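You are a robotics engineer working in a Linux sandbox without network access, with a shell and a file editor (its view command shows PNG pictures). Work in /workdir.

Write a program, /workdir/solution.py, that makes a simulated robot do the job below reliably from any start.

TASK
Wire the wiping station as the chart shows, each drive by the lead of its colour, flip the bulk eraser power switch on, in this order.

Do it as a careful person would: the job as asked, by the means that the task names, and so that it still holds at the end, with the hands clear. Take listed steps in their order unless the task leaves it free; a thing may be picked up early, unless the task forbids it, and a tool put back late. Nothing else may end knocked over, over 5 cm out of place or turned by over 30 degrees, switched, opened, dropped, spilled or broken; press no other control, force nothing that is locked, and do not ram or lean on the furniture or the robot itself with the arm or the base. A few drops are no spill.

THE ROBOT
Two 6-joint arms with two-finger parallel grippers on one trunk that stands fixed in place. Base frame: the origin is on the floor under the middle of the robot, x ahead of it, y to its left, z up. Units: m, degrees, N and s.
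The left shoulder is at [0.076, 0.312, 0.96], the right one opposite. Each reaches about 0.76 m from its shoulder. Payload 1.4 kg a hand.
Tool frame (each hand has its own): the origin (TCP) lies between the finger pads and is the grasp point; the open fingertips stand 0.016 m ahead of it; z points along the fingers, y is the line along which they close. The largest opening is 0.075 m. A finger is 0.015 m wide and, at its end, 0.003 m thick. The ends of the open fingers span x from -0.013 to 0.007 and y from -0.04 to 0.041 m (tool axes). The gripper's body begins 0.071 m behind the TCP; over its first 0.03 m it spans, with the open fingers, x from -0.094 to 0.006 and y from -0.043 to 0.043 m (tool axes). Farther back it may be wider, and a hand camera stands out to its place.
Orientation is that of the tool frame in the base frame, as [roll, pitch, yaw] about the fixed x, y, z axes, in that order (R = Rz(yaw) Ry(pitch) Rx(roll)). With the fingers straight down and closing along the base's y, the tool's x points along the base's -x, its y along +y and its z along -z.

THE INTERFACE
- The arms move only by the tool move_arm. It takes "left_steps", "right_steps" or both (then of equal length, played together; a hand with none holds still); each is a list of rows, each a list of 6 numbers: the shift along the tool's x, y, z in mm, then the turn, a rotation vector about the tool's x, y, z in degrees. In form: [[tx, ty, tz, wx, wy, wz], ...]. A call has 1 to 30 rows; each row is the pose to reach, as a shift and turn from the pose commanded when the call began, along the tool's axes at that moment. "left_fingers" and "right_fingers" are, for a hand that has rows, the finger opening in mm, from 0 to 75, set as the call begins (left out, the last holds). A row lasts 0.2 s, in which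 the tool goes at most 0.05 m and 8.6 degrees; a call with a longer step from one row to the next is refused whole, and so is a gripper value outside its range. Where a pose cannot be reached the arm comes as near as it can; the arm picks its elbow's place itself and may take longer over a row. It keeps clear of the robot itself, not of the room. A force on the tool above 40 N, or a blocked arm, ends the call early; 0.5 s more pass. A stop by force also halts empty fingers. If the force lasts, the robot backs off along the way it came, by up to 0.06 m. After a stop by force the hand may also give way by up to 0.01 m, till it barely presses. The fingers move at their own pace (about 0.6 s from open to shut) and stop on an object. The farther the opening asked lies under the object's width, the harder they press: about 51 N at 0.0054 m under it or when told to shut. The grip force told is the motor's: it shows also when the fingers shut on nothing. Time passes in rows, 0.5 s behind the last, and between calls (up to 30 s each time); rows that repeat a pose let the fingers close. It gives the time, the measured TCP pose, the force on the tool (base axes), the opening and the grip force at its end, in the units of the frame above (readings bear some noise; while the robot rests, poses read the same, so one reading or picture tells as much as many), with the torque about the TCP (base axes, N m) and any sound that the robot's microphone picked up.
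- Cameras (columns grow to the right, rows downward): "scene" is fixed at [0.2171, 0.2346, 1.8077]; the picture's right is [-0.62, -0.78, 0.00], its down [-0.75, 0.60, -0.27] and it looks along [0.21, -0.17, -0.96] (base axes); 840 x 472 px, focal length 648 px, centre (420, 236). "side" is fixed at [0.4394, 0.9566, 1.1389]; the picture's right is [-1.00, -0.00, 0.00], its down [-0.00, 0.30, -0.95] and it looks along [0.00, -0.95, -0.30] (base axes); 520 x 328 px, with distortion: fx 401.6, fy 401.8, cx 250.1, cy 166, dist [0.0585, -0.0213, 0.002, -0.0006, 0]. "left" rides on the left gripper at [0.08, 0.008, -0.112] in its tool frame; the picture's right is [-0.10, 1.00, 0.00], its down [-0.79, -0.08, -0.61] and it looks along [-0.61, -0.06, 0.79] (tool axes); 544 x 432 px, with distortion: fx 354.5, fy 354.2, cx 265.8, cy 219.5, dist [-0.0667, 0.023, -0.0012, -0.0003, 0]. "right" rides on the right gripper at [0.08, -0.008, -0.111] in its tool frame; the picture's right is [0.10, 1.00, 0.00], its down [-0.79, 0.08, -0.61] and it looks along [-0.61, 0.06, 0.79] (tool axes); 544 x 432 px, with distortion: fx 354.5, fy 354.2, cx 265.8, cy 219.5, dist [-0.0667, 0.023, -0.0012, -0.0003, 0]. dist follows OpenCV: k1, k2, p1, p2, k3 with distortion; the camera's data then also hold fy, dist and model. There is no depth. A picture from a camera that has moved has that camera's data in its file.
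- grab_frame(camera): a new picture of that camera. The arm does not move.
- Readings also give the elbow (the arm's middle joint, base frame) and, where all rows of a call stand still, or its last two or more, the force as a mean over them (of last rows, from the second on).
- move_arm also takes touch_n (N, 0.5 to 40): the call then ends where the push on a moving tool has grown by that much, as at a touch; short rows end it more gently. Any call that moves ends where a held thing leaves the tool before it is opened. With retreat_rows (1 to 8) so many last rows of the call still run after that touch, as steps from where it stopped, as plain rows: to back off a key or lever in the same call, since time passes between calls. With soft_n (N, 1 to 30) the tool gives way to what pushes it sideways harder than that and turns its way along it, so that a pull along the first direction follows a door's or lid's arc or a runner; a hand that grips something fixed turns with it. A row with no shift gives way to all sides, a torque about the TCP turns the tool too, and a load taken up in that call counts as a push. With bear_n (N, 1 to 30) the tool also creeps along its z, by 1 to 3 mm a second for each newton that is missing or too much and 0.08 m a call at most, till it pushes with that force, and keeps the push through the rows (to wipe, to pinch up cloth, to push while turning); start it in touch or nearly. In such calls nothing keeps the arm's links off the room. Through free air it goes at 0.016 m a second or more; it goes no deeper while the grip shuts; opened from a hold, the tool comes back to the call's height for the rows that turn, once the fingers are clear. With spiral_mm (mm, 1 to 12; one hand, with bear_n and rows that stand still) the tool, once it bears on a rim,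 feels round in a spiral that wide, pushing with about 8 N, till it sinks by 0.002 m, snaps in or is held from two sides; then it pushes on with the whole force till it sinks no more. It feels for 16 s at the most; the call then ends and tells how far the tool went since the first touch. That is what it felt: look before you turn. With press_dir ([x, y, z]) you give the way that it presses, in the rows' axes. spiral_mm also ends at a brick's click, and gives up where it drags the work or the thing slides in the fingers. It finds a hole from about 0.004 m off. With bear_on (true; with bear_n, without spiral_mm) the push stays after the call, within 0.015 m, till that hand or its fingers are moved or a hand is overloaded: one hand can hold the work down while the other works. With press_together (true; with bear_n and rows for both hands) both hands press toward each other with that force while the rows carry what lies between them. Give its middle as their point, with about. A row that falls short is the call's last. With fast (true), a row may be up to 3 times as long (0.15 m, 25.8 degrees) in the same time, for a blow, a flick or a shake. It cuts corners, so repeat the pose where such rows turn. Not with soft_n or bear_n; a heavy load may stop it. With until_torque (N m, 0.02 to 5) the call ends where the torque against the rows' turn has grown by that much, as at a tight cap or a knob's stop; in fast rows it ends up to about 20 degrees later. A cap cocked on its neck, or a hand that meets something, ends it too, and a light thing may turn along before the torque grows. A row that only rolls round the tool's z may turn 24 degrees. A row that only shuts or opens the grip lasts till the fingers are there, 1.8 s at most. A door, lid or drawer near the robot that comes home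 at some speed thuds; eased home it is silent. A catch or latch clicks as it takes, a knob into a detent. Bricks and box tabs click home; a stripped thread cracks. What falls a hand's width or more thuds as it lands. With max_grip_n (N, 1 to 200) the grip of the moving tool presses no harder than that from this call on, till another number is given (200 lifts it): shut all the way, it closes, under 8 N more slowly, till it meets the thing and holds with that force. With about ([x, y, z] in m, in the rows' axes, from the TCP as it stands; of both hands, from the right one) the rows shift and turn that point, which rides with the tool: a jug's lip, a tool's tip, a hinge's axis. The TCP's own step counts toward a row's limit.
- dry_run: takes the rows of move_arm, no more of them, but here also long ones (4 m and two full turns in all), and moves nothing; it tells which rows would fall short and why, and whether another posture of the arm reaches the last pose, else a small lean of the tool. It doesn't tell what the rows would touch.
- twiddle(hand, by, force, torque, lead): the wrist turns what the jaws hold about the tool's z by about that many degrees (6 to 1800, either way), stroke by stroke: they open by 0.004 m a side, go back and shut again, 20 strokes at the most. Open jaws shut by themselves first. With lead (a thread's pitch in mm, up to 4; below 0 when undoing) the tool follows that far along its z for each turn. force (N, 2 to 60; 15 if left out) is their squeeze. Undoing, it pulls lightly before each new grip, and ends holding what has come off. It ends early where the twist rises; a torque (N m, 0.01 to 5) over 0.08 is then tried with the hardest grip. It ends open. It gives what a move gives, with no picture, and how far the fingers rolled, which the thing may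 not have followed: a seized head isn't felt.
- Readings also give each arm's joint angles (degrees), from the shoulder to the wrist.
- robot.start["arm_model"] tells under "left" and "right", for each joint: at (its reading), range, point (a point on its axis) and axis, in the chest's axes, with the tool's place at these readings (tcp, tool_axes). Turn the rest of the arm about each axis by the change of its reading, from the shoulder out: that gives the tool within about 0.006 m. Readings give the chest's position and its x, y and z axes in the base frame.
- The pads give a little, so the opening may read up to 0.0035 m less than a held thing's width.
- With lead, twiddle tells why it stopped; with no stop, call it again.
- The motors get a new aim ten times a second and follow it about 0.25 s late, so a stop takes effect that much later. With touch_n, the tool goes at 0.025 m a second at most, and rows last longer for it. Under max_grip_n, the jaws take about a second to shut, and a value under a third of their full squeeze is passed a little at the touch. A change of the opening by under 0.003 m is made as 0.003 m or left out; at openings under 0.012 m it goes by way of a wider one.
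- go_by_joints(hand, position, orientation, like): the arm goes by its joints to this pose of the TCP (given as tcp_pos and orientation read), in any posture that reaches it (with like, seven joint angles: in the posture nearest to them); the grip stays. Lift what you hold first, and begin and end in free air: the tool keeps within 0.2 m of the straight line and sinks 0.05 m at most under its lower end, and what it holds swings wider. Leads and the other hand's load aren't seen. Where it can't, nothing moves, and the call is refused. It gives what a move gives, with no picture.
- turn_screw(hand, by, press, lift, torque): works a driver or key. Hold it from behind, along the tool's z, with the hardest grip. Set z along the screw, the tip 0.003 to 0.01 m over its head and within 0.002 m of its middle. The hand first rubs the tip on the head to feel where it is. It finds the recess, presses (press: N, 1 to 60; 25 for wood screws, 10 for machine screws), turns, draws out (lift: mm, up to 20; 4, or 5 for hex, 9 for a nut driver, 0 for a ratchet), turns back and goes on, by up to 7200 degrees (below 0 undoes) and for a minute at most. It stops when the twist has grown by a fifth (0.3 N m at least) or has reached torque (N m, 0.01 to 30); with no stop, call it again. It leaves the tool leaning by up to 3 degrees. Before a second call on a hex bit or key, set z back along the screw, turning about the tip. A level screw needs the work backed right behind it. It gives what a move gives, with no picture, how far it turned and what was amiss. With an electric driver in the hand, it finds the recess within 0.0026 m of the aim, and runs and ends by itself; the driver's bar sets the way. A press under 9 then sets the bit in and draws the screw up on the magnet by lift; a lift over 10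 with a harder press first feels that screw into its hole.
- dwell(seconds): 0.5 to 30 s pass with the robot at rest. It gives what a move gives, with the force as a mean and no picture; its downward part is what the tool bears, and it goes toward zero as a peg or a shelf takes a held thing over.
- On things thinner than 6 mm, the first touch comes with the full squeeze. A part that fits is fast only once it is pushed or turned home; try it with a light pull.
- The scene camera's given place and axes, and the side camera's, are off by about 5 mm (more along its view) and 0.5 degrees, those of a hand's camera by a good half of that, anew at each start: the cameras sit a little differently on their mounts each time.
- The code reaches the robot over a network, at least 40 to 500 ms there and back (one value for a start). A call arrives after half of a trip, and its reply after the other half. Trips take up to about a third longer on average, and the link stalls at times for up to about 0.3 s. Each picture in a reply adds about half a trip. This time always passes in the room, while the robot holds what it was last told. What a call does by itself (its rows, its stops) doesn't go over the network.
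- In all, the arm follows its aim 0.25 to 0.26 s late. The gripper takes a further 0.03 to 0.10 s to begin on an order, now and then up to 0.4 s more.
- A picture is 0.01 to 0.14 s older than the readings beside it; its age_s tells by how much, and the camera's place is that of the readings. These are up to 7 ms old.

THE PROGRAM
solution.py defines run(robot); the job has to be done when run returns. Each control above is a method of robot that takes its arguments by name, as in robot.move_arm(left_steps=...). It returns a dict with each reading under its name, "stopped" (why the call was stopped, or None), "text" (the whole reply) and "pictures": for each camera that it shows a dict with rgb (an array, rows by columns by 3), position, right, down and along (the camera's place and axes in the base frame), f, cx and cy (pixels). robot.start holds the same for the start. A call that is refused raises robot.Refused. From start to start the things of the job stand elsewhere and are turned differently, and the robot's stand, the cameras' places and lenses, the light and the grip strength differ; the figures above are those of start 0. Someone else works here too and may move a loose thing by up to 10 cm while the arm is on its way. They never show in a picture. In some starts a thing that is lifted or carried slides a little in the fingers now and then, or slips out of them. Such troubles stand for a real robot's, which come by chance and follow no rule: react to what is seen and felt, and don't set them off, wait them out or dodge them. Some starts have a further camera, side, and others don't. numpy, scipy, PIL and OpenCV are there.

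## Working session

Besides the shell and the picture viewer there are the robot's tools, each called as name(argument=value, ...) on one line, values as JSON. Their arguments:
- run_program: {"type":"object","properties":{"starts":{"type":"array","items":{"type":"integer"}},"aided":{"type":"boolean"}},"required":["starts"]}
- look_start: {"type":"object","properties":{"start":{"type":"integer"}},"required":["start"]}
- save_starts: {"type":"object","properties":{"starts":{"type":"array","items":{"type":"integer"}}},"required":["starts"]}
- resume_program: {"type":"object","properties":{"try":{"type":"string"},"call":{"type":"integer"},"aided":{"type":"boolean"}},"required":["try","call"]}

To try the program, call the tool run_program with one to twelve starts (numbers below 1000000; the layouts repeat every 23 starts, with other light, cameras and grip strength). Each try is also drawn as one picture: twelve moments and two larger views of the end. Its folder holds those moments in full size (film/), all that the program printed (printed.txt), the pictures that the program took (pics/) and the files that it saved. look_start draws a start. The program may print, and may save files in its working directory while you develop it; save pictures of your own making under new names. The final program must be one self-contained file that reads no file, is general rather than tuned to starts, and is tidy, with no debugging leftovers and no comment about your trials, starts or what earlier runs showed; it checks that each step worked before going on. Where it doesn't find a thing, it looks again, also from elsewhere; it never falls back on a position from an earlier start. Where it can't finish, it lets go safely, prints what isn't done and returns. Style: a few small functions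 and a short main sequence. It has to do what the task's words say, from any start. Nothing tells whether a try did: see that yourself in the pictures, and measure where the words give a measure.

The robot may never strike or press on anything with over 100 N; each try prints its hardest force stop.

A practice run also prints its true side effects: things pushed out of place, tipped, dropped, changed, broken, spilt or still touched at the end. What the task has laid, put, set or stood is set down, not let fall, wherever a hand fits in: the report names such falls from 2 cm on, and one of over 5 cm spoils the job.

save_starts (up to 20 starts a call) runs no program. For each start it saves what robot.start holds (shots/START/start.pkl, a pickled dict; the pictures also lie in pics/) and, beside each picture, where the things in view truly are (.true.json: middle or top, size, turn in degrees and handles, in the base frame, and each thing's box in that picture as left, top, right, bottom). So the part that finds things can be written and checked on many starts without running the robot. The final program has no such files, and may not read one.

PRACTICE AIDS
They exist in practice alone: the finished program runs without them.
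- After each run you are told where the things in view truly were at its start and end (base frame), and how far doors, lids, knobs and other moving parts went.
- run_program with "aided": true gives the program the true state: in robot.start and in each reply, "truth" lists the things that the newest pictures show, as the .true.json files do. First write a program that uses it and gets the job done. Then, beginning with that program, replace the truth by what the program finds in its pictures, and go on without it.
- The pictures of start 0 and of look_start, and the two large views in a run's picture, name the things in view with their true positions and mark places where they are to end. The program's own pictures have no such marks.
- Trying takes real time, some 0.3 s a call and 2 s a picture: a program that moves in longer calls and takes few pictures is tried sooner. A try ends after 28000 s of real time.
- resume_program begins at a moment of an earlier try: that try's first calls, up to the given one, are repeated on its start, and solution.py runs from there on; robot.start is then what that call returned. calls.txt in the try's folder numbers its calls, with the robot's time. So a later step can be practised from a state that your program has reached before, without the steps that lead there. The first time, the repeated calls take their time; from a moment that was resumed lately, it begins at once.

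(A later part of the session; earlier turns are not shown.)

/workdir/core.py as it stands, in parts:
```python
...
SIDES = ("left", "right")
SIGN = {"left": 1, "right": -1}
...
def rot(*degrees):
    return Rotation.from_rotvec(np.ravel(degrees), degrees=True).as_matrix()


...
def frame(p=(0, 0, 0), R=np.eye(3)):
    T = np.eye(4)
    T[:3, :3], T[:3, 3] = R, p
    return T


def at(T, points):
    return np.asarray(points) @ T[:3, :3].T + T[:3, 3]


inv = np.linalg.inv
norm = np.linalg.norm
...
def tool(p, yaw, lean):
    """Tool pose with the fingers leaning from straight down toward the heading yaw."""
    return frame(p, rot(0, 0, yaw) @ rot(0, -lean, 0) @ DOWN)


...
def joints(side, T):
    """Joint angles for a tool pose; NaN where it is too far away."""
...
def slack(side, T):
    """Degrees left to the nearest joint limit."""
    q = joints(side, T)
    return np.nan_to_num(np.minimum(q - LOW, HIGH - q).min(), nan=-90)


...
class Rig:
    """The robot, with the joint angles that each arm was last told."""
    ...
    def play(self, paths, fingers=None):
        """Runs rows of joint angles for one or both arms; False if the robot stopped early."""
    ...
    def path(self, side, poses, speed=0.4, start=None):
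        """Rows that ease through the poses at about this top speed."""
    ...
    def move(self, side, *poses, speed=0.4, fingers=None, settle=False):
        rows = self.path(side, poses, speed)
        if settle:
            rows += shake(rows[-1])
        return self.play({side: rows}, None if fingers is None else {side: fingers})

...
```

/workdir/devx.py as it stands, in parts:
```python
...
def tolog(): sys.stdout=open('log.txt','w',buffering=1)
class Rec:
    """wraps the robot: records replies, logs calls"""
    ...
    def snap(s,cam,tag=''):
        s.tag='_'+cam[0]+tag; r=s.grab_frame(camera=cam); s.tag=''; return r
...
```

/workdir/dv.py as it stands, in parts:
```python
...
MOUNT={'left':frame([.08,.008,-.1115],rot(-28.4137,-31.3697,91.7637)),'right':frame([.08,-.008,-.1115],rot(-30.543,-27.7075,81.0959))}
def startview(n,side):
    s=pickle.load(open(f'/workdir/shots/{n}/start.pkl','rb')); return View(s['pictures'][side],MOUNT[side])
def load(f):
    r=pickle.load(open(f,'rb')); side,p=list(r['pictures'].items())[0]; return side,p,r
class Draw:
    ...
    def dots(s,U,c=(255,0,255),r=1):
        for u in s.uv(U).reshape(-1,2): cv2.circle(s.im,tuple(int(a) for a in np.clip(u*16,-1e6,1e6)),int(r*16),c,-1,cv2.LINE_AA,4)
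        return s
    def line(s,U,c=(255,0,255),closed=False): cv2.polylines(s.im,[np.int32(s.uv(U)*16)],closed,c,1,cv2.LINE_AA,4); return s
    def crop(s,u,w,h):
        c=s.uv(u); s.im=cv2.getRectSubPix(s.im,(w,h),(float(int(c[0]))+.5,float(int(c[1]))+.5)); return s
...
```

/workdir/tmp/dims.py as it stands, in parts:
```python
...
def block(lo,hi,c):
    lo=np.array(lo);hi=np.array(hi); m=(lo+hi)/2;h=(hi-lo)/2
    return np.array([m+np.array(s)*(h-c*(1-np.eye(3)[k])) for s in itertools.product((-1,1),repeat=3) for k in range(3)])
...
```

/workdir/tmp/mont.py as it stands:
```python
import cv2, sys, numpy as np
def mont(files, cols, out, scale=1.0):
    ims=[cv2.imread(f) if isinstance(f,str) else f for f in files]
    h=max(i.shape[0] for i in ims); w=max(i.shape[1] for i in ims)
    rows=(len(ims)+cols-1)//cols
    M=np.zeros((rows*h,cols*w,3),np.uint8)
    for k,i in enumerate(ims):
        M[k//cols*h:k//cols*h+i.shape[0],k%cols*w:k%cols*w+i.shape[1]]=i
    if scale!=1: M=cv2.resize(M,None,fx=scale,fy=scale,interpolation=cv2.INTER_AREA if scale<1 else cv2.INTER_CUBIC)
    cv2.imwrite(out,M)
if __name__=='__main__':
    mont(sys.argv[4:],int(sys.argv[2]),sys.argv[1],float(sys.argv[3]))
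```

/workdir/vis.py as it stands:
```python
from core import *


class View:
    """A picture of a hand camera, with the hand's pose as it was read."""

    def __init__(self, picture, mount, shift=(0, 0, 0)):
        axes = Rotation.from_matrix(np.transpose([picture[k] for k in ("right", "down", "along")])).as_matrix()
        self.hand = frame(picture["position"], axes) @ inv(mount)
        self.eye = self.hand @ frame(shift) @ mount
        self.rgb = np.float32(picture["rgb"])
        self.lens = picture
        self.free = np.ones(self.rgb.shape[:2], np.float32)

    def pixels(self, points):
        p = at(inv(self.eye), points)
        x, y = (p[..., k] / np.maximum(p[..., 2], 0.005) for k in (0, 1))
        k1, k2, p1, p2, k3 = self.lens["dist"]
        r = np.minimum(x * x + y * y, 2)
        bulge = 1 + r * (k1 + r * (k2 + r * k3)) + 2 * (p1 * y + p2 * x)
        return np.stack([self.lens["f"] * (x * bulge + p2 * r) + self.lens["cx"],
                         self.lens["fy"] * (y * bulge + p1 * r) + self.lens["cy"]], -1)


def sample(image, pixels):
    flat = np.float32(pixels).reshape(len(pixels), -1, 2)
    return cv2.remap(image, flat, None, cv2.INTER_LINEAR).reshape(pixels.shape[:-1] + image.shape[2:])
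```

View /workdir/tmp/a.png

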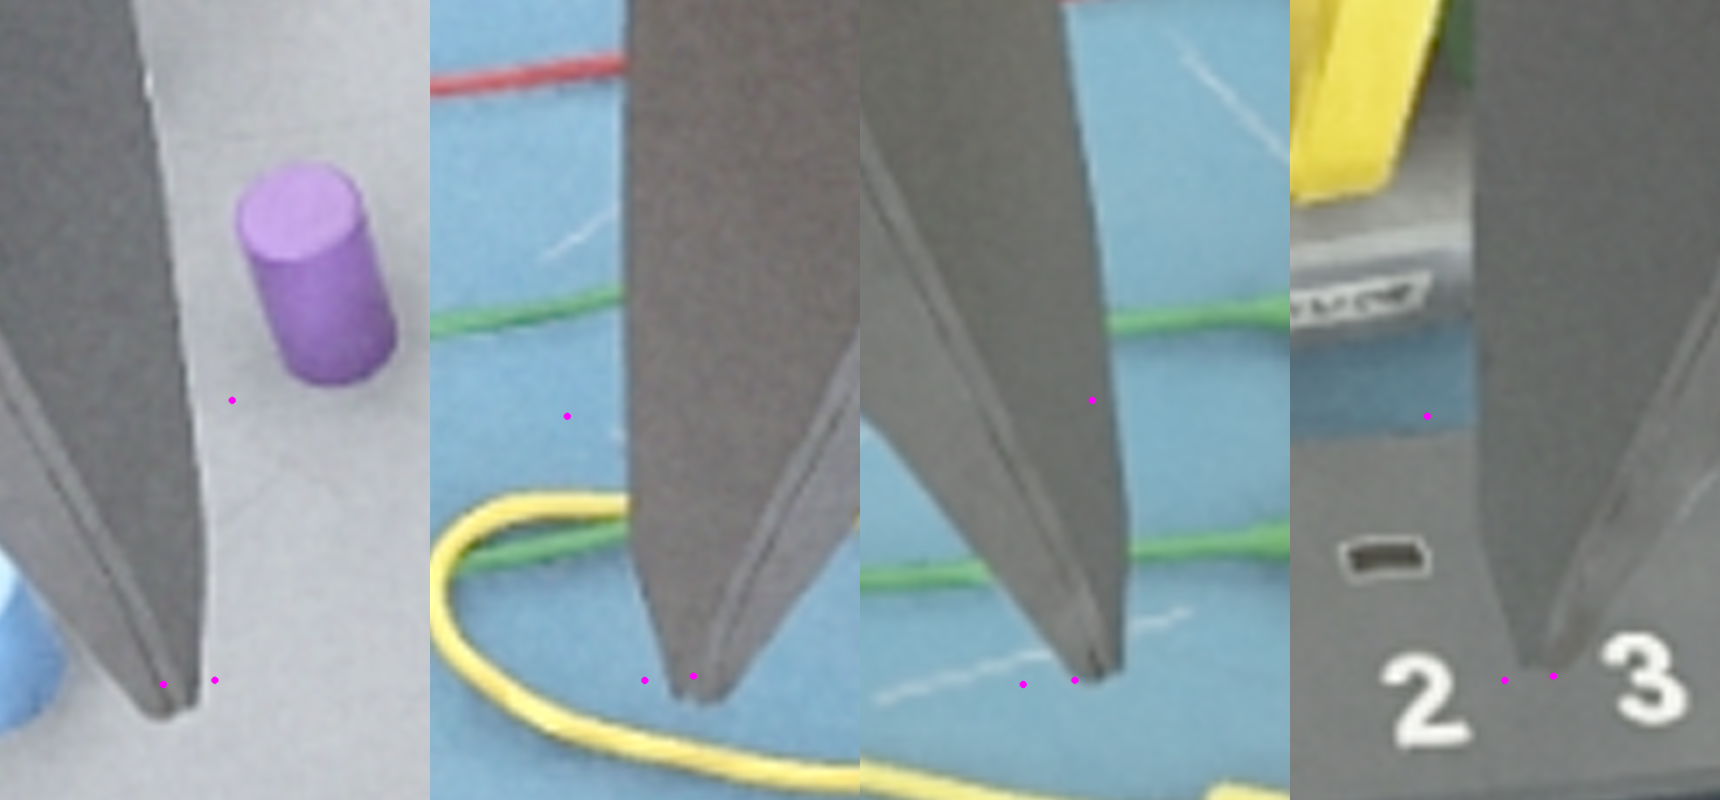

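```bash
cd /workdir && cat >> vis.py <<'EOF'


HUES = {"red": (357, 11), "orange": (24, 11), "yellow": (50, 12), "green": (130, 35), "blue": (223, 12)}


def ramp(x, low, high):
    return np.clip((x - low) / (high - low), 0, 1)


def likeness(rgb, colour):
    """How much each pixel looks like paint of this colour, from 0 to 1."""
    hue, saturation, value = cv2.split(cv2.cvtColor(rgb, cv2.COLOR_RGB2HSV))
    if colour in HUES:
        middle, width = HUES[colour]
        return ramp(abs((hue - middle + 180) % 360 - 180), 1.3 * width, 0.7 * width) * ramp(saturation * value / (value + 20), 0.2, 0.35)
    plain = ramp(saturation * value / (value + 20), 0.3, 0.15)
    return plain * {"white": ramp(value, 60, 130), "black": ramp(value, 150, 90), "metal": 1}[colour]


def outline(view, parts, pose):
    """Short visible pieces of the outline of convex parts: their ends, outward normals, lengths and colours."""
    colours = sorted({colour for _, colour in parts})
    paint, pieces = np.zeros_like(view.free), []
    for corners, colour in sorted(parts, key=lambda part: -norm(at(pose, part[0].mean(0)) - view.eye[:3, 3])):
        uv = view.pixels(at(pose, corners))
        ring = cv2.convexHull(np.float32(uv), returnPoints=False).ravel()
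        cv2.fillConvexPoly(paint, np.int32(uv[ring] * 8), colours.index(colour) + 1, shift=3)
        for a, b in zip(ring, np.roll(ring, -1)):
            length = norm(uv[b] - uv[a])
            count = int(min(np.ceil(length / 14), 20) * (length > 3))
            stops = np.linspace(corners[a], corners[b], count + 1)
            normal = (uv[b] - uv[a])[::-1] * [1, -1] / max(length, 1)
            pieces += [(stops[i:i + 2], normal, length / count, colours.index(colour) + 1) for i in range(count)]
    ends, normals, lengths, labels = map(np.array, zip(*pieces))
    middles = view.pixels(at(pose, ends.mean(1)))
    inner, outer = (sample(paint, np.round(middles + px * normals)) for px in (-2, 2))
    seen = (inner == labels) & (outer != labels) & (sample(view.free, middles) > 0.9)
    return ends[seen], normals[seen], np.minimum(lengths[seen] / 14, 1), np.array(colours)[labels[seen] - 1]


def evidence(view, pose, ends, normals, colours, step):
    """For each piece, how much the picture looks like its edge at 81 shifts along the normal."""
    along = view.pixels(at(pose, ends[:, :1] + np.linspace(0.1, 0.9, 5)[:, None] * (ends[:, 1:] - ends[:, :1])))
    pad = int(4 / step) + 1
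    across = np.arange(-40 - pad, 41 + pad)[:, None] * step * normals[:, None]
    rgb = sample(view.rgb, along[:, :, None] + across[:, None]).mean(1)
    blur = lambda a, px: gaussian_filter1d(a, max(px / step, 0.5), axis=1)
    edge = norm(np.gradient(blur(rgb, 0.6), axis=1), axis=2) / step
    edge = edge / (np.sqrt(blur(edge ** 2, 3)) + 3)
    inside = np.zeros_like(edge)
    for colour in set(colours):
        inside[colours == colour] = likeness(rgb[colours == colour], colour)
    inside = blur(inside, 1)
    before, after = (np.roll(inside, k * int(2.5 / step + 0.5), 1) for k in (1, -1))
    table = edge * (0.25 + 0.25 * before + 0.25 * np.maximum(before - after, 0))
    return (table * sample(view.free, along[:, 2, None] + across))[:, pad:-pad]


def moved(pose, change):
    return pose @ frame(change[:3], rot(change[3:]))


def fit(view, parts, pose, spread, reaches=(12, 5, 3)):
    """The pose near the given one at which the parts' outline fits the picture best, and how well it does."""
    dice, change, spread = np.random.default_rng(0), np.zeros(6), np.array(spread, float)
    for reach in reaches:
        now = moved(pose, change * spread)
        ends, normals, weights, colours = outline(view, parts, now)
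        if len(ends) < 6:
            return pose, 0
        step = reach / 40
        table = evidence(view, now, ends, normals, colours, step) * weights[:, None]
        place = lambda T: (view.pixels(at(T, ends.mean(1))) * normals).sum(1)
        slopes = np.array([place(moved(pose, (change + 0.01 * e) * spread)) - place(now) for e in np.eye(6)]) / 0.01
        mean, cov = np.zeros(6), inv(np.eye(6) + slopes @ slopes.T / len(ends) / (reach / 3) ** 2)
        for soften in np.r_[np.linspace(3, 0.5, 6), [0.5] * 8]:
            soft = np.pad(gaussian_filter1d(table, soften, axis=1), ((0, 0), (1, 1)))
            tries = dice.multivariate_normal(mean, cov, 500)
            shifts = np.clip(tries @ slopes / step + 41.5, 0, 82).astype(int)
            scores = soft[np.arange(len(ends)), shifts].sum(1)
            best = tries[np.argsort(((change + tries) ** 2).sum(1) / 4 - scores)[:40]]
            mean, cov = best.mean(0), 0.25 * cov + np.cov(best.T)
        change += mean
    return moved(pose, change * spread), scores.max() / weights.sum()
EOF
sed -i 's/^from core import \*/from core import *\nfrom scipy.ndimage import gaussian_filter1d/' vis.py
cat >> dv.py <<'EOF'
def drawfit(d,parts,pose,c=(255,0,255)):
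    ends,n,w,col=outline(d.v,parts,pose)
    for e in ends: d.dots(d.v.pixels(at(pose,e.mean(0))),c,1.2)
    return d
EOF
cat > tmp/g3.py <<'EOF'
import sys; sys.path.insert(0,'/workdir')
from dv import *
def fingers(w,P):
    F=np.array([[.007,0,.016],[.007,P[0],.016],[P[1],0,.016],[P[2],0,-.03],[.007,0,-.03],[.007,P[3],-.03]])
    return [((F+[0,w/2,0])*[1,s,1],'black') for s in (1,-1)]
P=[.0025,-.004,-.035,.022]
ims=[]
for n in (3,5,8):
  for side in SIDES:
    v=startview(n,side); v.free[330:]=0
    t=time.time(); T,q=fit(v,fingers(.075,P),v.hand,[.003,.003,.004,.3,.3,.3],(25,8,3)); print(n,side,at(inv(v.hand)@T,[0,0,0])*1000,q,time.time()-t)
    d=drawfit(Draw(v,2,.6),fingers(.075,P),T).crop([270,290],800,400); ims.append(d.im)
mont(ims,2,'tmp/a.png',1)
EOF
python tmp/g3.py
```

```text
3 left [ 0.5672  0.0578 -5.3527] 0.7171367684039289 0.03485274314880371
3 right [-4.7461 -0.8666  2.4534] 0.5685795487601781 0.028599023818969727
5 left [-5.3693 -2.1068  0.8866] 0.5773465858673144 0.027205944061279297
5 right [-5.571   0.1165 -0.6338] 0.6354843554432855 0.026607990264892578
8 left [-6.6946 -0.2272 -1.5295] 0.7077842227357665 0.026978015899658203
8 right [-4.145  -1.6275 -1.6423] 0.584835187958805 0.02626657485961914
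```

View /workdir/tmp/a.png

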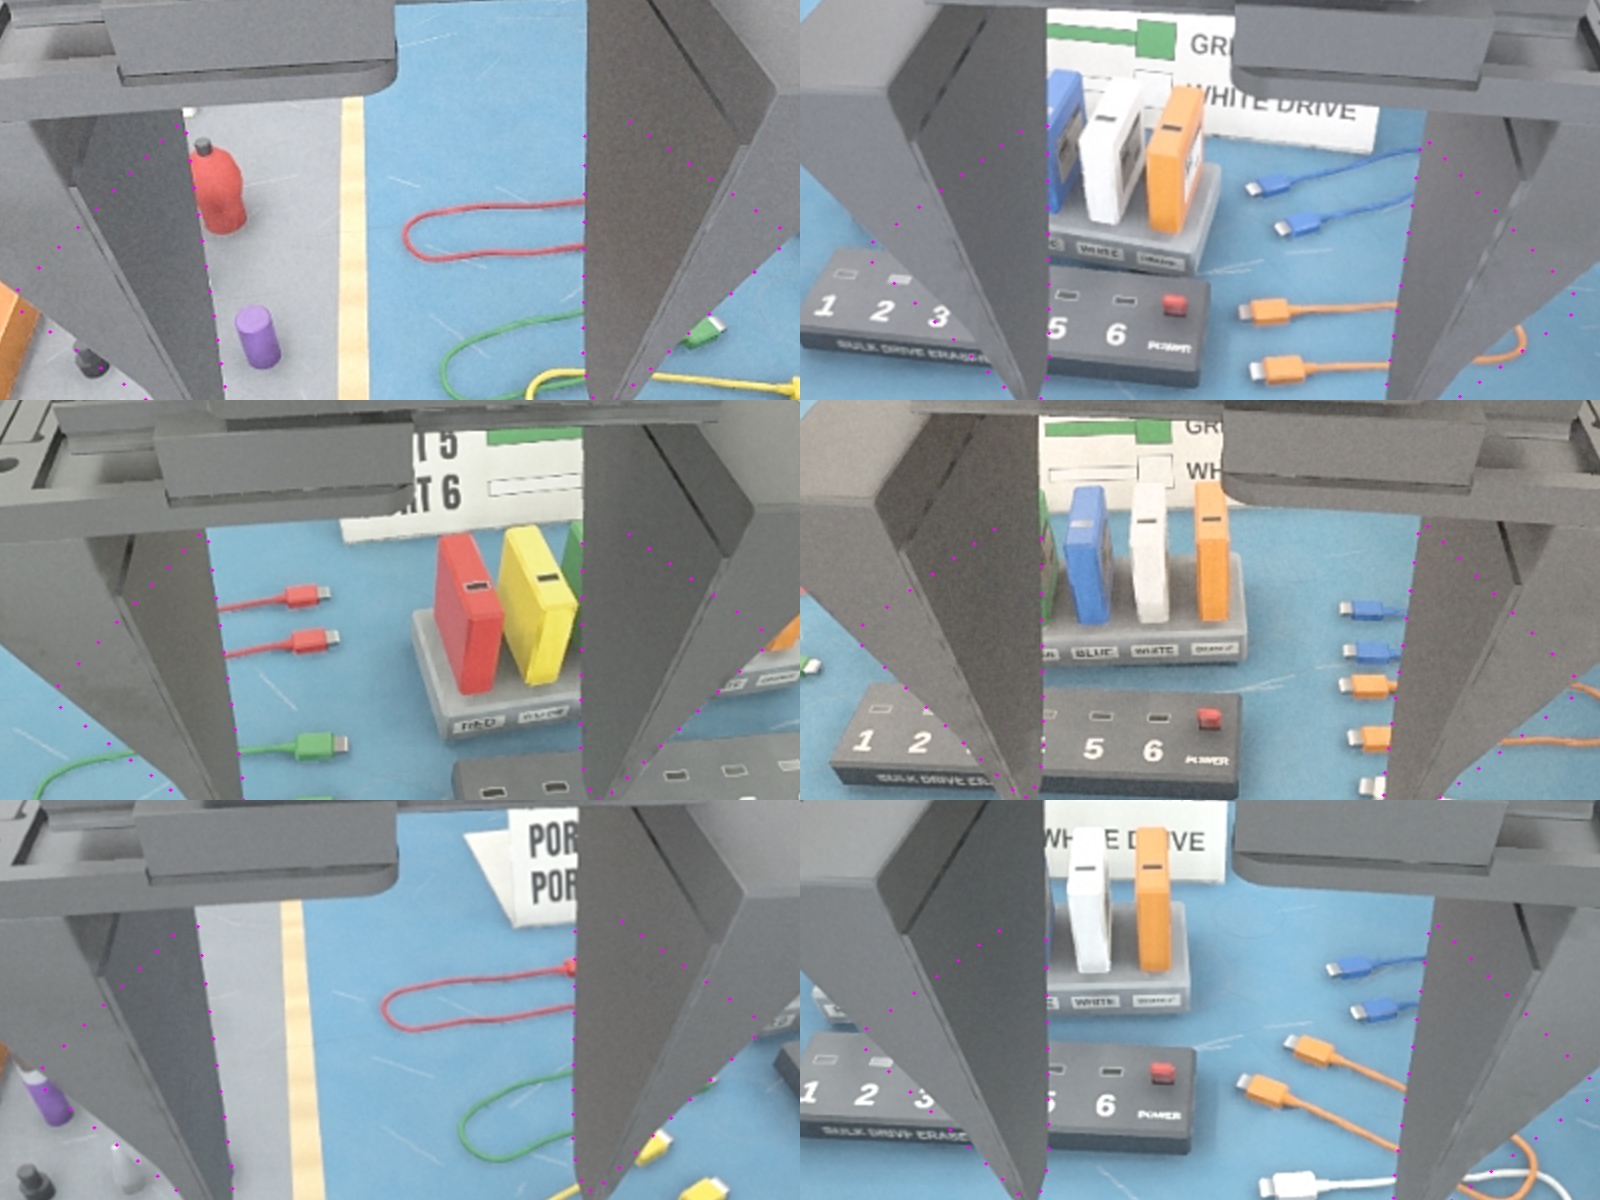

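```bash
cd /workdir && cat >> dv.py <<'EOF'
def bundle(views,poses,partsf,P,Psig,spread,reaches=(8,6,4,3,3,2,2),groups=None,verbose=False):
    """joint fit of shape params P (parts=partsf(P,i)) and per-group pose changes"""
    P0=np.array(P,float); P=P0.copy(); Psig=np.array(Psig,float); spread=np.array(spread,float); groups=groups or list(range(len(views))); G=max(groups)+1
    X=np.zeros((G,6)); k=len(P)
    for reach in reaches:
        H=np.diag(np.r_[1/Psig**2,np.tile(1/spread**2,G)]); g=H@np.r_[P0-P,-X.ravel()]; rs=[]
        for i,v in enumerate(views):
            x=X[groups[i]]; T=moved(poses[i],x); parts=partsf(P,i); ends,n,w,col=outline(v,parts,T)
            if len(ends)<3: continue
            tab=evidence(v,T,ends,n,col,reach/40); s=np.arange(-40,41)*reach/40
            j=(tab*np.exp(-.5*(s/reach*1.5)**2)).argmax(1); d=s[j]; w=w*tab[np.arange(len(j)),j]**2*(abs(j-40)<38)/(1+(d/(reach/3))**2)*2
            V=np.concatenate([p[0] for p in parts]); m=ends.mean(1)
            # barycentric of mids on vertex pairs
            W=np.zeros((len(m),len(V))); o=0; best=np.full(len(m),9.)
            for c,_ in parts:
                for a in range(len(c)):
                    e=c-c[a]; L=(e**2).sum(1)+1e-15; t=((m-c[a])@e.T/L).clip(0,1); dist=norm(c[a]+t[...,None]*e-m[:,None],axis=2); b=dist.argmin(1); db=dist.min(1)
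                    for q in np.where(db<best)[0]: best[q]=db[q]; W[q]=0; W[q,o+a]+=1-t[q,b[q]]; W[q,o+b[q]]+=t[q,b[q]]
                o+=len(c)
            f=lambda P,x:(v.pixels(at(moved(poses[i],x),W@np.concatenate([p[0] for p in partsf(P,i)])))*n).sum(1)
            f0=f(P,x); J=np.zeros((len(m),k+6*G))
            for a in range(k): J[:,a]=(f(P+np.eye(k)[a]*1e-5,x)-f0)/1e-5
            for a in range(6): J[:,k+6*groups[i]+a]=(f(P,x+np.eye(6)[a]*1e-5)-f0)/1e-5
            H+=J.T@(J*w[:,None]); g+=J.T@(w*d); rs+=list(d)
        dx=np.linalg.solve(H,g); P+=dx[:k]; X+=dx[k:].reshape(G,6)
        if verbose: print(reach,len(rs),np.median(np.abs(rs)).round(2),(P*1000).round(2))
    return P,X,[moved(T,X[g]) for T,g in zip(poses,groups)]
EOF
cat > tmp/g3.py <<'EOF'
import sys; sys.path.insert(0,'/workdir')
from dv import *
def fingers(w,P):
    mid=P[1]+(P[2]-P[1])*(.016+.01)/(.016+.06)
    F=np.array([[.007,0,.016],[.007,P[0],.016],[P[1],0,.016],[mid,0,-.01],[.007,0,-.01],[.007,P[3],-.01]])
    G=np.array([[mid,0,-.01],[.007,0,-.01],[.007,P[3],-.01],[P[2],0,-.06],[.007,0,-.06],[.007,P[4],-.06]])
    return [((A+[0,w/2,0])*[1,s,1],'black') for s in (1,-1) for A in (F,G)]
V=[startview(n,side) for n in range(23) for side in SIDES]
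for v in V: v.free[310:]=0
P=[.0025,-.004,-.055,.0085,.024]
for it in range(2):
    Ts=[fit(v,fingers(.075,P),v.hand,[.003,.003,.004,.3,.3,.3],(25,8,3))[0] for v in V]
    X0=np.array([at(inv(v.hand)@T,[0,0,0]) for v,T in zip(V,Ts)])*1000; print(X0.mean(0),X0.std(0))
    P,X,Ts=bundle(V,Ts,lambda P,i:fingers(.075,P),P,[.005]*5,[.003,.003,.004,.3,.3,.3],verbose=True)
X0=np.array([at(inv(v.hand)@T,[0,0,0]) for v,T in zip(V,Ts)])*1000; print(X0.mean(0),X0.std(0)); print(X0[::2].mean(0),X0[1::2].mean(0))
mont([drawfit(Draw(V[i],2,.6),fingers(.075,P),Ts[i]).crop([270,250],800,400).im for i in (6,7,10,11,16,17)],2,'tmp/a.png',1)
EOF
python tmp/g3.py
```

```text
[-1.953   0.0379  1.3698] [2.4543 1.8954 2.6086]
8 2522 0.8 [  2.68  -5.02 -58.19   7.63  26.14]
6 2558 0.45 [  2.75  -5.53 -58.66   7.35  27.08]
4 2569 0.3 [  2.78  -5.74 -58.75   7.27  27.48]
3 2564 0.22 [  2.79  -5.82 -58.83   7.25  27.65]
3 2563 0.22 [  2.8   -5.88 -58.83   7.25  27.73]
2 2561 0.15 [  2.81  -5.9  -58.87   7.24  27.76]
2 2559 0.15 [  2.81  -5.9  -58.89   7.24  27.79]
[-1.0879  0.0146 -0.5314] [2.4389 1.8612 2.627 ]
8 2558 0.2 [  2.8   -5.91 -58.86   7.26  27.68]
6 2559 0.3 [  2.8   -5.91 -58.81   7.26  27.71]
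4 2555 0.2 [  2.8   -5.95 -58.83   7.25  27.76]
3 2557 0.15 [  2.8   -5.98 -58.87   7.25  27.79]
3 2556 0.15 [  2.8   -5.98 -58.85   7.25  27.8 ]
2 2554 0.15 [  2.8   -6.01 -58.9    7.24  27.81]
2 2559 0.15 [  2.8   -6.01 -58.9    7.24  27.83]
[-1.0902  0.012  -0.5658] [2.4502 1.8621 2.6463]
[-0.5499  0.3237 -1.06  ] [-1.6305 -0.2998 -0.0715]
```

View /workdir/tmp/a.png

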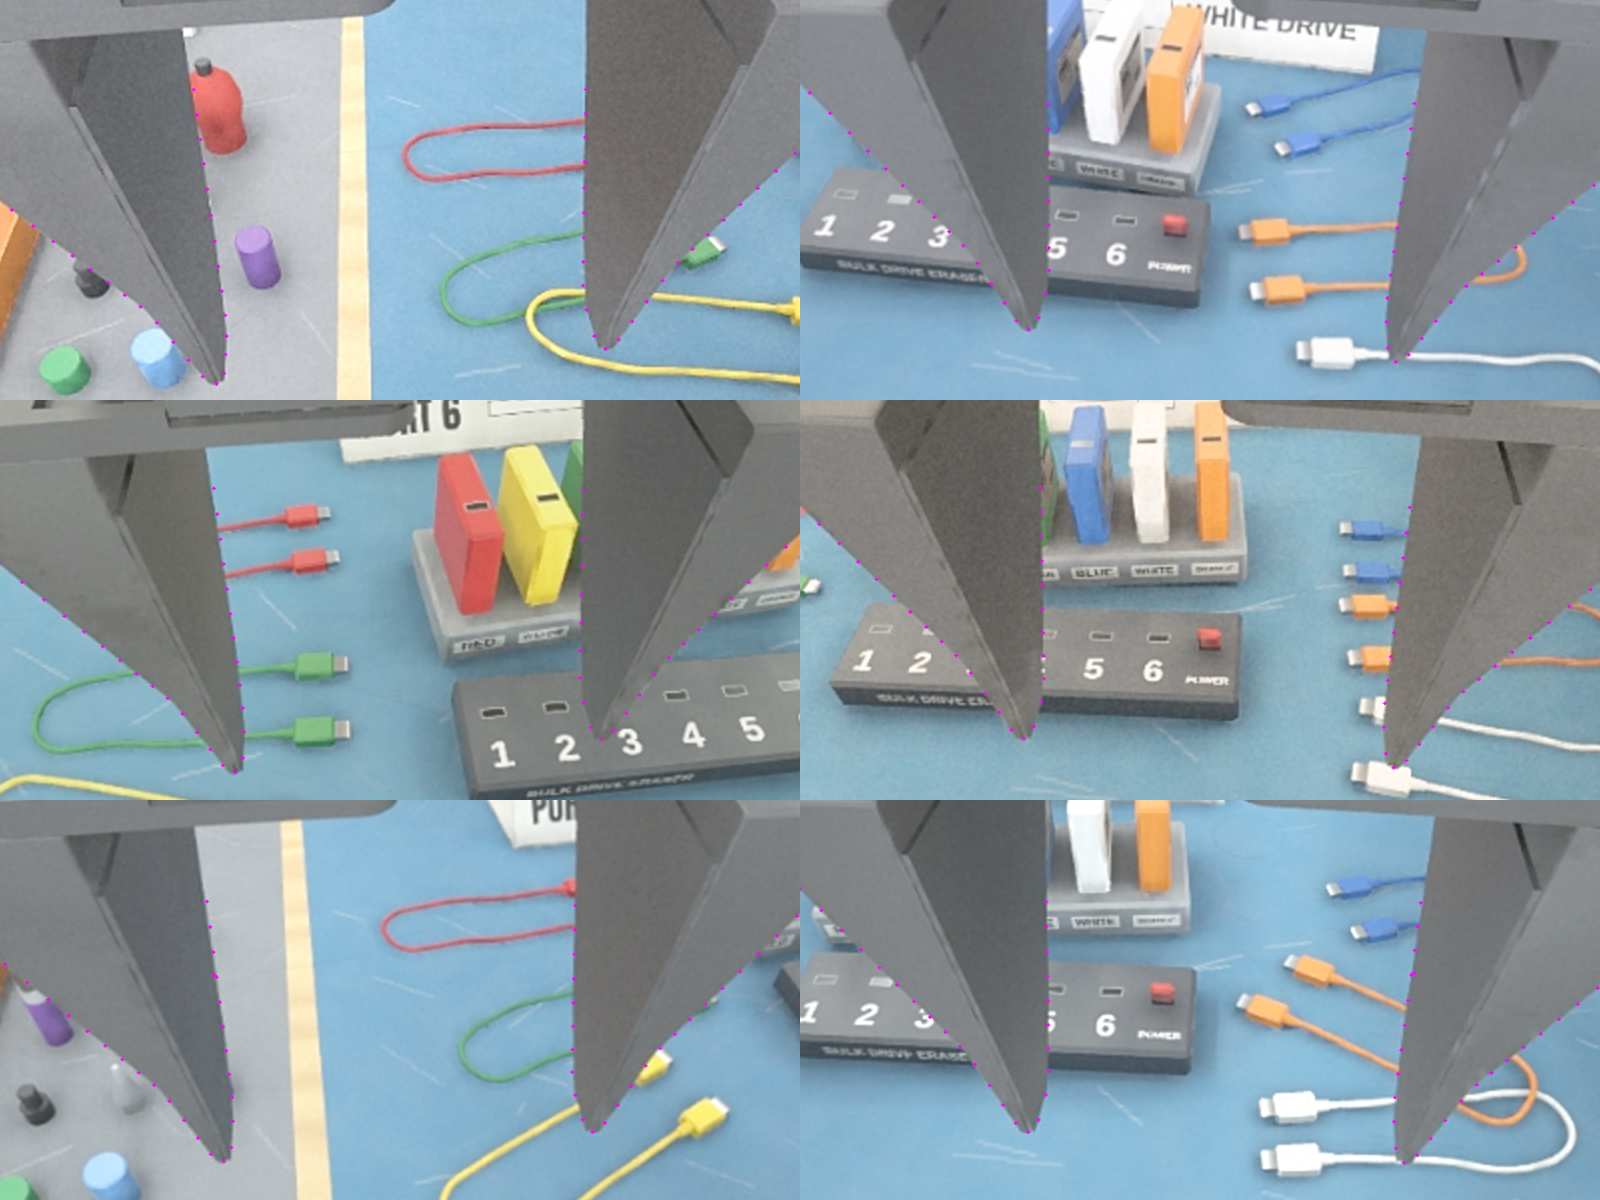

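```bash
cd /workdir && python - <<'EOF'
s=open('vis.py').read()
s=s.replace('''class View:
    """A picture of a hand camera, with the hand's pose as it was read."""

    def __init__(self, picture, mount, shift=(0, 0, 0)):
        axes = Rotation.from_matrix(np.transpose([picture[k] for k in ("right", "down", "along")])).as_matrix()
        self.hand = frame(picture["position"], axes) @ inv(mount)
        self.eye = self.hand @ frame(shift) @ mount
        self.rgb = np.float32(picture["rgb"])
        self.lens = picture
        self.free = np.ones(self.rgb.shape[:2], np.float32)
''','''def block(low, high, bevel=0):
    """Corners of a bevelled box, from sizes in mm."""
    middle, half = np.add(low, high) / 2, np.subtract(high, low) / 2
    return np.array([middle + signs * (half - bevel * (1 - axis))
                     for signs in product((-1, 1), repeat=3) for axis in np.eye(3)]) / 1000


FINGER = np.array([[[6, 0, 15.5], [6, 2.8, 15.5], [-7, 0, 15.5]], [[6, 0, -10.5], [6, 7.2, -10.5], [-25, 0, -10.5]],
                   [[6, 0, -60.5], [6, 27.8, -60.5], [-60, 0, -60.5]]]) / 1000


def fingers(width):
    return [((FINGER[k:k + 2].reshape(-1, 3) + [0, width / 2, 0]) * [1, s, 1], "black") for s in (1, -1) for k in (0, 1)]


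def placed(picture):
    axes = Rotation.from_matrix(np.transpose([picture[k] for k in ("right", "down", "along")]))
    return frame(picture["position"], axes.as_matrix())


class View:
    """A picture of a hand camera, with the hand's pose as it was read."""

    def __init__(self, picture, mount, error=np.eye(4), width=None):
        self.hand = placed(picture) @ inv(mount)
        self.eye = self.hand @ inv(error) @ mount
        self.rgb = np.float32(picture["rgb"])
        self.lens = picture
        self.free = np.ones(self.rgb.shape[:2], np.float32)
        palm = block([-94, -32 - 500 * (width or 0), -80], [6, 32 + 500 * (width or 0), -53])
        for corners in [palm] + ([] if width is None else [part for part, _ in fingers(width)]):
            cv2.fillConvexPoly(self.free, cv2.convexHull(np.int32(self.pixels(at(self.hand, corners)))), 0)
        self.free = cv2.erode(self.free, np.ones((5, 5)))
''').replace("from scipy.ndimage","from itertools import product\nfrom scipy.ndimage")
open('vis.py','w').write(s)
EOF
cat >> dv.py <<'EOF'
def calib(pic,side,w=.075):
    v=View(pic,MOUNT[side]); v.free[330:]=0
    T,q=fit(v,fingers(w),v.hand,[.003,.003,.004,.3,.3,.3],(25,8,3)); return inv(v.hand)@T,q
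_cal={}
def runview(f):
    import os; side,p,r=load(f); d=os.path.dirname(f)
    if (d,side) not in _cal:
        s=pickle.load(open(d+'/rec.pkl','rb'))[2]; _cal[d,side]=calib(s['pictures'][side],side)[0]
    v=View(p,MOUNT[side],_cal[d,side],r['last'][side+'_grip_width']); v.r=r; v.side=side; v.name=f.replace('runs/','').replace('.pkl','').replace('start',''); return v
EOF
cat > tmp/g4.py <<'EOF'
import sys; sys.path.insert(0,'/workdir')
from dv import *
ims=[]
for f in ['016_start1/p009_ldown','016_start1/p011_lshut','016_start1/p016_r1a','016_start1/p042_r1d','016_start3/p004_rhover','016_start6/p015_lheld']:
    v=runview('runs/'+f+'.pkl'); d=Draw(v,1,.7)
    for c in cv2.findContours(v.free.astype('u1'),cv2.RETR_LIST,cv2.CHAIN_APPROX_NONE)[0]: d.line(c[:,0])
    ims.append(d.im)
mont(ims,3,'tmp/a.png',1)
# coverage
L=[]
for n in range(23):
    th={}
    for f in glob.glob(f'shots/{n}/pics/*.true.json'):
        for t in json.load(open(f))['things']:
            if 'lead' in t['name']: th[t['name']]=t
    for t in th.values():
        c=np.array(t['corners']); L.append(np.concatenate([np.linspace(a,b,4) for a,b in zip(c,np.roll(c,1,0))]))
L=np.array(L)
rng=np.random.default_rng(0)
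for side in SIDES:
    s=SIGN[side]; P=L[L[:,:,1].mean(1)*s>0]; v=View(pickle.load(open('shots/0/start.pkl','rb'))['pictures'][side],MOUNT[side],width=0); free=cv2.erode(np.pad(v.free,1),np.ones((25,25)))[1:-1,1:-1]
    def cov(x):
        T=tool(x[:3],x[3],x[4])
        if slack(side,T)<8: return -1
        v.eye=T@MOUNT[side]; ok=sample(free,v.pixels(P))>.5
        return ok.all(1).mean()*.5+ok.mean()*.5-.6*norm(P-v.eye[:3,3],axis=2).mean()
    for y0 in (-90,0,90):
      m=np.array([.45,s*.3,1.05,y0,0]); sd=np.array([.1,.1,.08,30,25])
      for it in range(25):
        X=m+sd*rng.standard_normal((200,5)); S=np.array([cov(x) for x in X]); B=X[np.argsort(-S)[:20]]; m=B.mean(0); sd=.5*sd+.6*B.std(0)
      cov(m); ok=sample(free,v.pixels(P))>.5; print(side,m,ok.all(1).mean(),ok.mean(),norm(P-v.eye[:3,3],axis=2).mean(),norm(P-v.eye[:3,3],axis=2).max(),joints(side,tool(m[:3],m[3],m[4])).round())
EOF
python tmp/g4.py
```

```text
left [   0.2954    0.3375    1.0566 -123.4878  -42.9982] 0.7536231884057971 0.9021739130434783 0.508046528316354 0.6495343261665697 [-28. -23. 122.  76.  43. -97.]
left [  0.2598   0.414    0.8058 -26.4252  59.3709] 1.0 1.0 0.39013783231196625 0.6234990715164244 [ 61.   9. 155.  12. -59. -86.]
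left [ 0.3599  0.2796  0.7749 41.5071 65.543 ] 0.9710144927536232 0.9873188405797102 0.29867399790627885 0.5378572946159668 [-28.  28. 157. -42.  59.  49.]
right [   0.3503   -0.4538    0.8275 -131.7479  -78.2532] 0.9710144927536232 0.9954710144927537 0.3991809287798625 0.5770086899952394 [-58.  64.  98.  72.  70. -35.]
right [ 0.3572 -0.3401  0.7726 35.8934 64.7339] 1.0 1.0 0.31018514087054055 0.5136366202865424 [-32.  29. 158. -46.  57.  46.]
right [ 0.3547 -0.3385  0.7708 35.2663 68.3982] 1.0 1.0 0.30956964029864725 0.5132363549715272 [-33.  34. 160. -57.  60.  43.]
```

View /workdir/tmp/a.png

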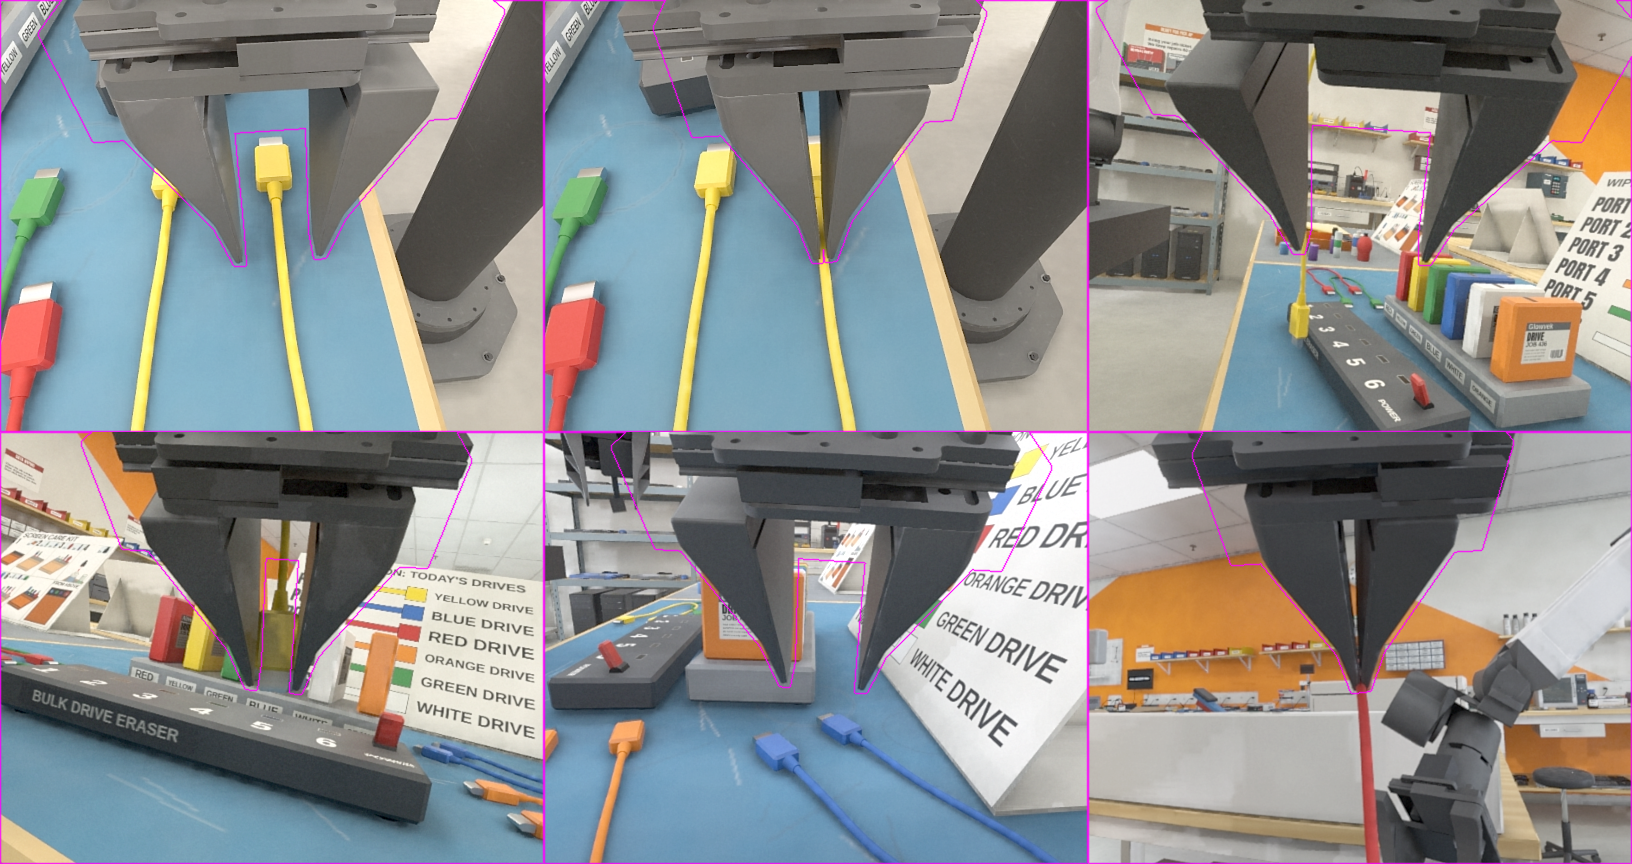

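```bash
cd /workdir && python - <<'EOF'
s=open('vis.py').read()
s=s.replace('''        palm = block([-94, -32 - 500 * (width or 0), -80], [6, 32 + 500 * (width or 0), -53])
''','''        half = max(43, 28 + 500 * (width or 0))
        palm = block([-94, -half, -80], [6, half, -59])
''')
open('vis.py','w').write(s)
s=open('tmp/g4.py').read()
s=s.replace("return ok.all(1).mean()*.5+ok.mean()*.5-.6*norm(P-v.eye[:3,3],axis=2).mean()","d=norm(P-v.eye[:3,3],axis=2); return ok.all(1).mean()*.5+ok.mean()*.5-.6*(d*d/max(v.eye[2,3]-.74,.01)).mean()")
open('tmp/g4.py','w').write(s)
EOF
python tmp/g4.py
```

```text
left [   0.2723    0.331     1.0462 -130.8066  -49.2834] 0.7536231884057971 0.9121376811594203 0.5126965725231021 0.6684897722056108 [-38. -31. 133.  75.  49. -95.]
left [  0.2601   0.2917   0.9968 -25.7226   7.0835] 0.8840579710144928 0.9764492753623188 0.4865428722185715 0.6777250304584845 [ -5. -13. 111.  75.  -3. -21.]
left [ 0.4952  0.2776  0.9415 97.6618  0.4687] 0.5652173913043478 0.8469202898550725 0.3659546161554464 0.4481931981095343 [ 3. 37. 65. 79.  0. 95.]
right [  0.4107  -0.3549   0.9269 -99.6583 -47.1278] 0.6811594202898551 0.8840579710144928 0.374073466494044 0.4863864948311423 [-32.  37.  89.  77.  43. -59.]
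right [  0.2505  -0.304    0.9993 -38.1148   7.5956] 0.927536231884058 0.9791666666666666 0.49266527899960666 0.6423040662045465 [ -5. -15. 113.  77.  -4. -33.]
right [ 0.2687 -0.3071  1.0118 44.3491 15.1061] 0.9420289855072463 0.9809782608695652 0.4936051602303912 0.646639896245977 [ -2. -16. 110.  76.  11.  45.]
```

```bash
cd /workdir && cat > solution.py <<'EOF'
import sys
sys.path.insert(0,'/workdir')
from core import *
from devx import *
def viewpoint(side,point):
    best=[]
    for yaw in (0,-15,15,-30,30):
        for lean in (0,10,20,30,40):
            for far in (0.3,0.35,0.4):
                T=tool([0,0,0],yaw,lean); T[:3,3]=np.array(point)-T[:3,:3]@(np.array([.08,0,-.112])+far*np.array([-.38,0,.925]))
                if slack(side,T)>8: best.append((abs(yaw)/30+lean/20+far*10,yaw,lean,far,T))
    b=min(best,key=lambda b:b[0]); print(side,point,b[:4],b[4][:3,3]); return b[4]
def run(robot):
    tolog(); rb=Rec(robot); rig=Rig(rb)
    home={s:tool([0.30,SIGN[s]*0.30,1.0],0,0) for s in SIDES}
    Y={'left':.33,'right':-.26}
    for k,x in enumerate((.42,.62)):
        rig.play({s:rig.path(s,[home[s]]*(k==0)+[viewpoint(s,[x,Y[s],.74])]) for s in SIDES},{s:0 for s in SIDES})
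        for s in SIDES: rb.snap(s,f'lead{k}')
    rig.move('right',home['right'])
    for s in SIDES:
        g=SIGN[s]
        for tag,T in [('chart',tool([0.50,0,1.07],0,32)),('S2',tool([0.40,0,1.0],0,15)),('S1',tool([0.40,0,0.90],0,42)),('rack',tool([0.56,g*0.06,0.90],0,54)),('hub',tool([0.44,g*0.04,0.83],0,54))]:
            print(tag,slack(s,T))
            rig.move(s,*([tool([0.43,g*0.05,0.90],0,54)] if tag=='hub' else []),T); rb.snap(s,tag)
        rig.move(s,tool([0.38,g*0.1,0.92],0,40),home[s])
EOF
python - <<'EOF'
import sys; sys.path.insert(0,'/workdir')
from solution import *
for s in SIDES:
    g=SIGN[s]
    for x in (.35,.42,.62,.72): viewpoint(s,[x,.33 if g>0 else -.26,.74])
    for T in [tool([0.50,0,1.07],0,32),tool([0.40,0,1.0],0,15),tool([0.40,0,0.90],0,42),tool([0.56,g*0.06,0.90],0,54),tool([0.44,g*0.04,0.83],0,54),tool([0.30,g*0.30,1.0],0,0)]: print(slack(s,T),joints(s,T).round())
EOF
```

```text
left [0.35, 0.33, 0.74] (3.0, 0, 0, 0.3) [0.316  0.33   0.9055]
left [0.42, 0.33, 0.74] (3.0, 0, 0, 0.3) [0.386  0.33   0.9055]
left [0.62, 0.33, 0.74] (4.0, 0, 20, 0.3) [0.5314 0.33   0.8839]
left [0.72, 0.33, 0.74] (4.5, 0, 30, 0.3) [0.6078 0.33   0.8663]
-90.0 [-38.  nan  nan  nan  19.  33.]
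0.5631017048713005 [-41.  45.  37.  87.  10.  40.]
57.70386135923195 [-49.  23. 101.  26.  30.  40.]
62.97823475094931 [-32.  35.  92.   4.  25.  20.]
53.961966006206374 [-44.  28. 120. -13.  34.  29.]
7.990369088420522 [ 0.  3. 97. 80.  0.  0.]
right [0.35, -0.26, 0.74] (3.0, 0, 0, 0.3) [ 0.316  -0.26    0.9055]
right [0.42, -0.26, 0.74] (3.0, 0, 0, 0.3) [ 0.386  -0.26    0.9055]
right [0.62, -0.26, 0.74] (4.0, 0, 20, 0.3) [ 0.5314 -0.26    0.8839]
right [0.72, -0.26, 0.74] (4.5, 0, 30, 0.3) [ 0.6078 -0.26    0.8663]
-90.0 [ 38.  nan  nan  nan -19. -33.]
0.5631017048713005 [ 41.  45.  37.  87. -10. -40.]
57.70386135923195 [ 49.  23. 101.  26. -30. -40.]
62.97823475094933 [ 32.  35.  92.   4. -25. -20.]
53.961966006206396 [ 44.  28. 120. -13. -34. -29.]
7.990369088420522 [ 0.  3. 97. 80.  0.  0.]
```

```bash
cd /workdir && sed -i "s/('chart',tool(\[0.50,0,1.07\],0,32)),('S2',tool(\[0.40,0,1.0\],0,15))/('chart',tool([0.46,g*0.1,1.04],-g*10,42)),('S2',tool([0.39,0,0.96],0,22))/" solution.py && python - <<'EOF'
import sys; sys.path.insert(0,'/workdir')
from solution import *
for T in [tool([0.46,0.1,1.04],-10,42),tool([0.39,0,0.96],0,22)]: print(slack('left',T),joints('left',T).round())
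EOF
```

```text
44.8876802953026 [-30.  12.  85.  43.  13.  15.]
24.114344095411923 [-44.  32.  68.  64.  15.  42.]
```

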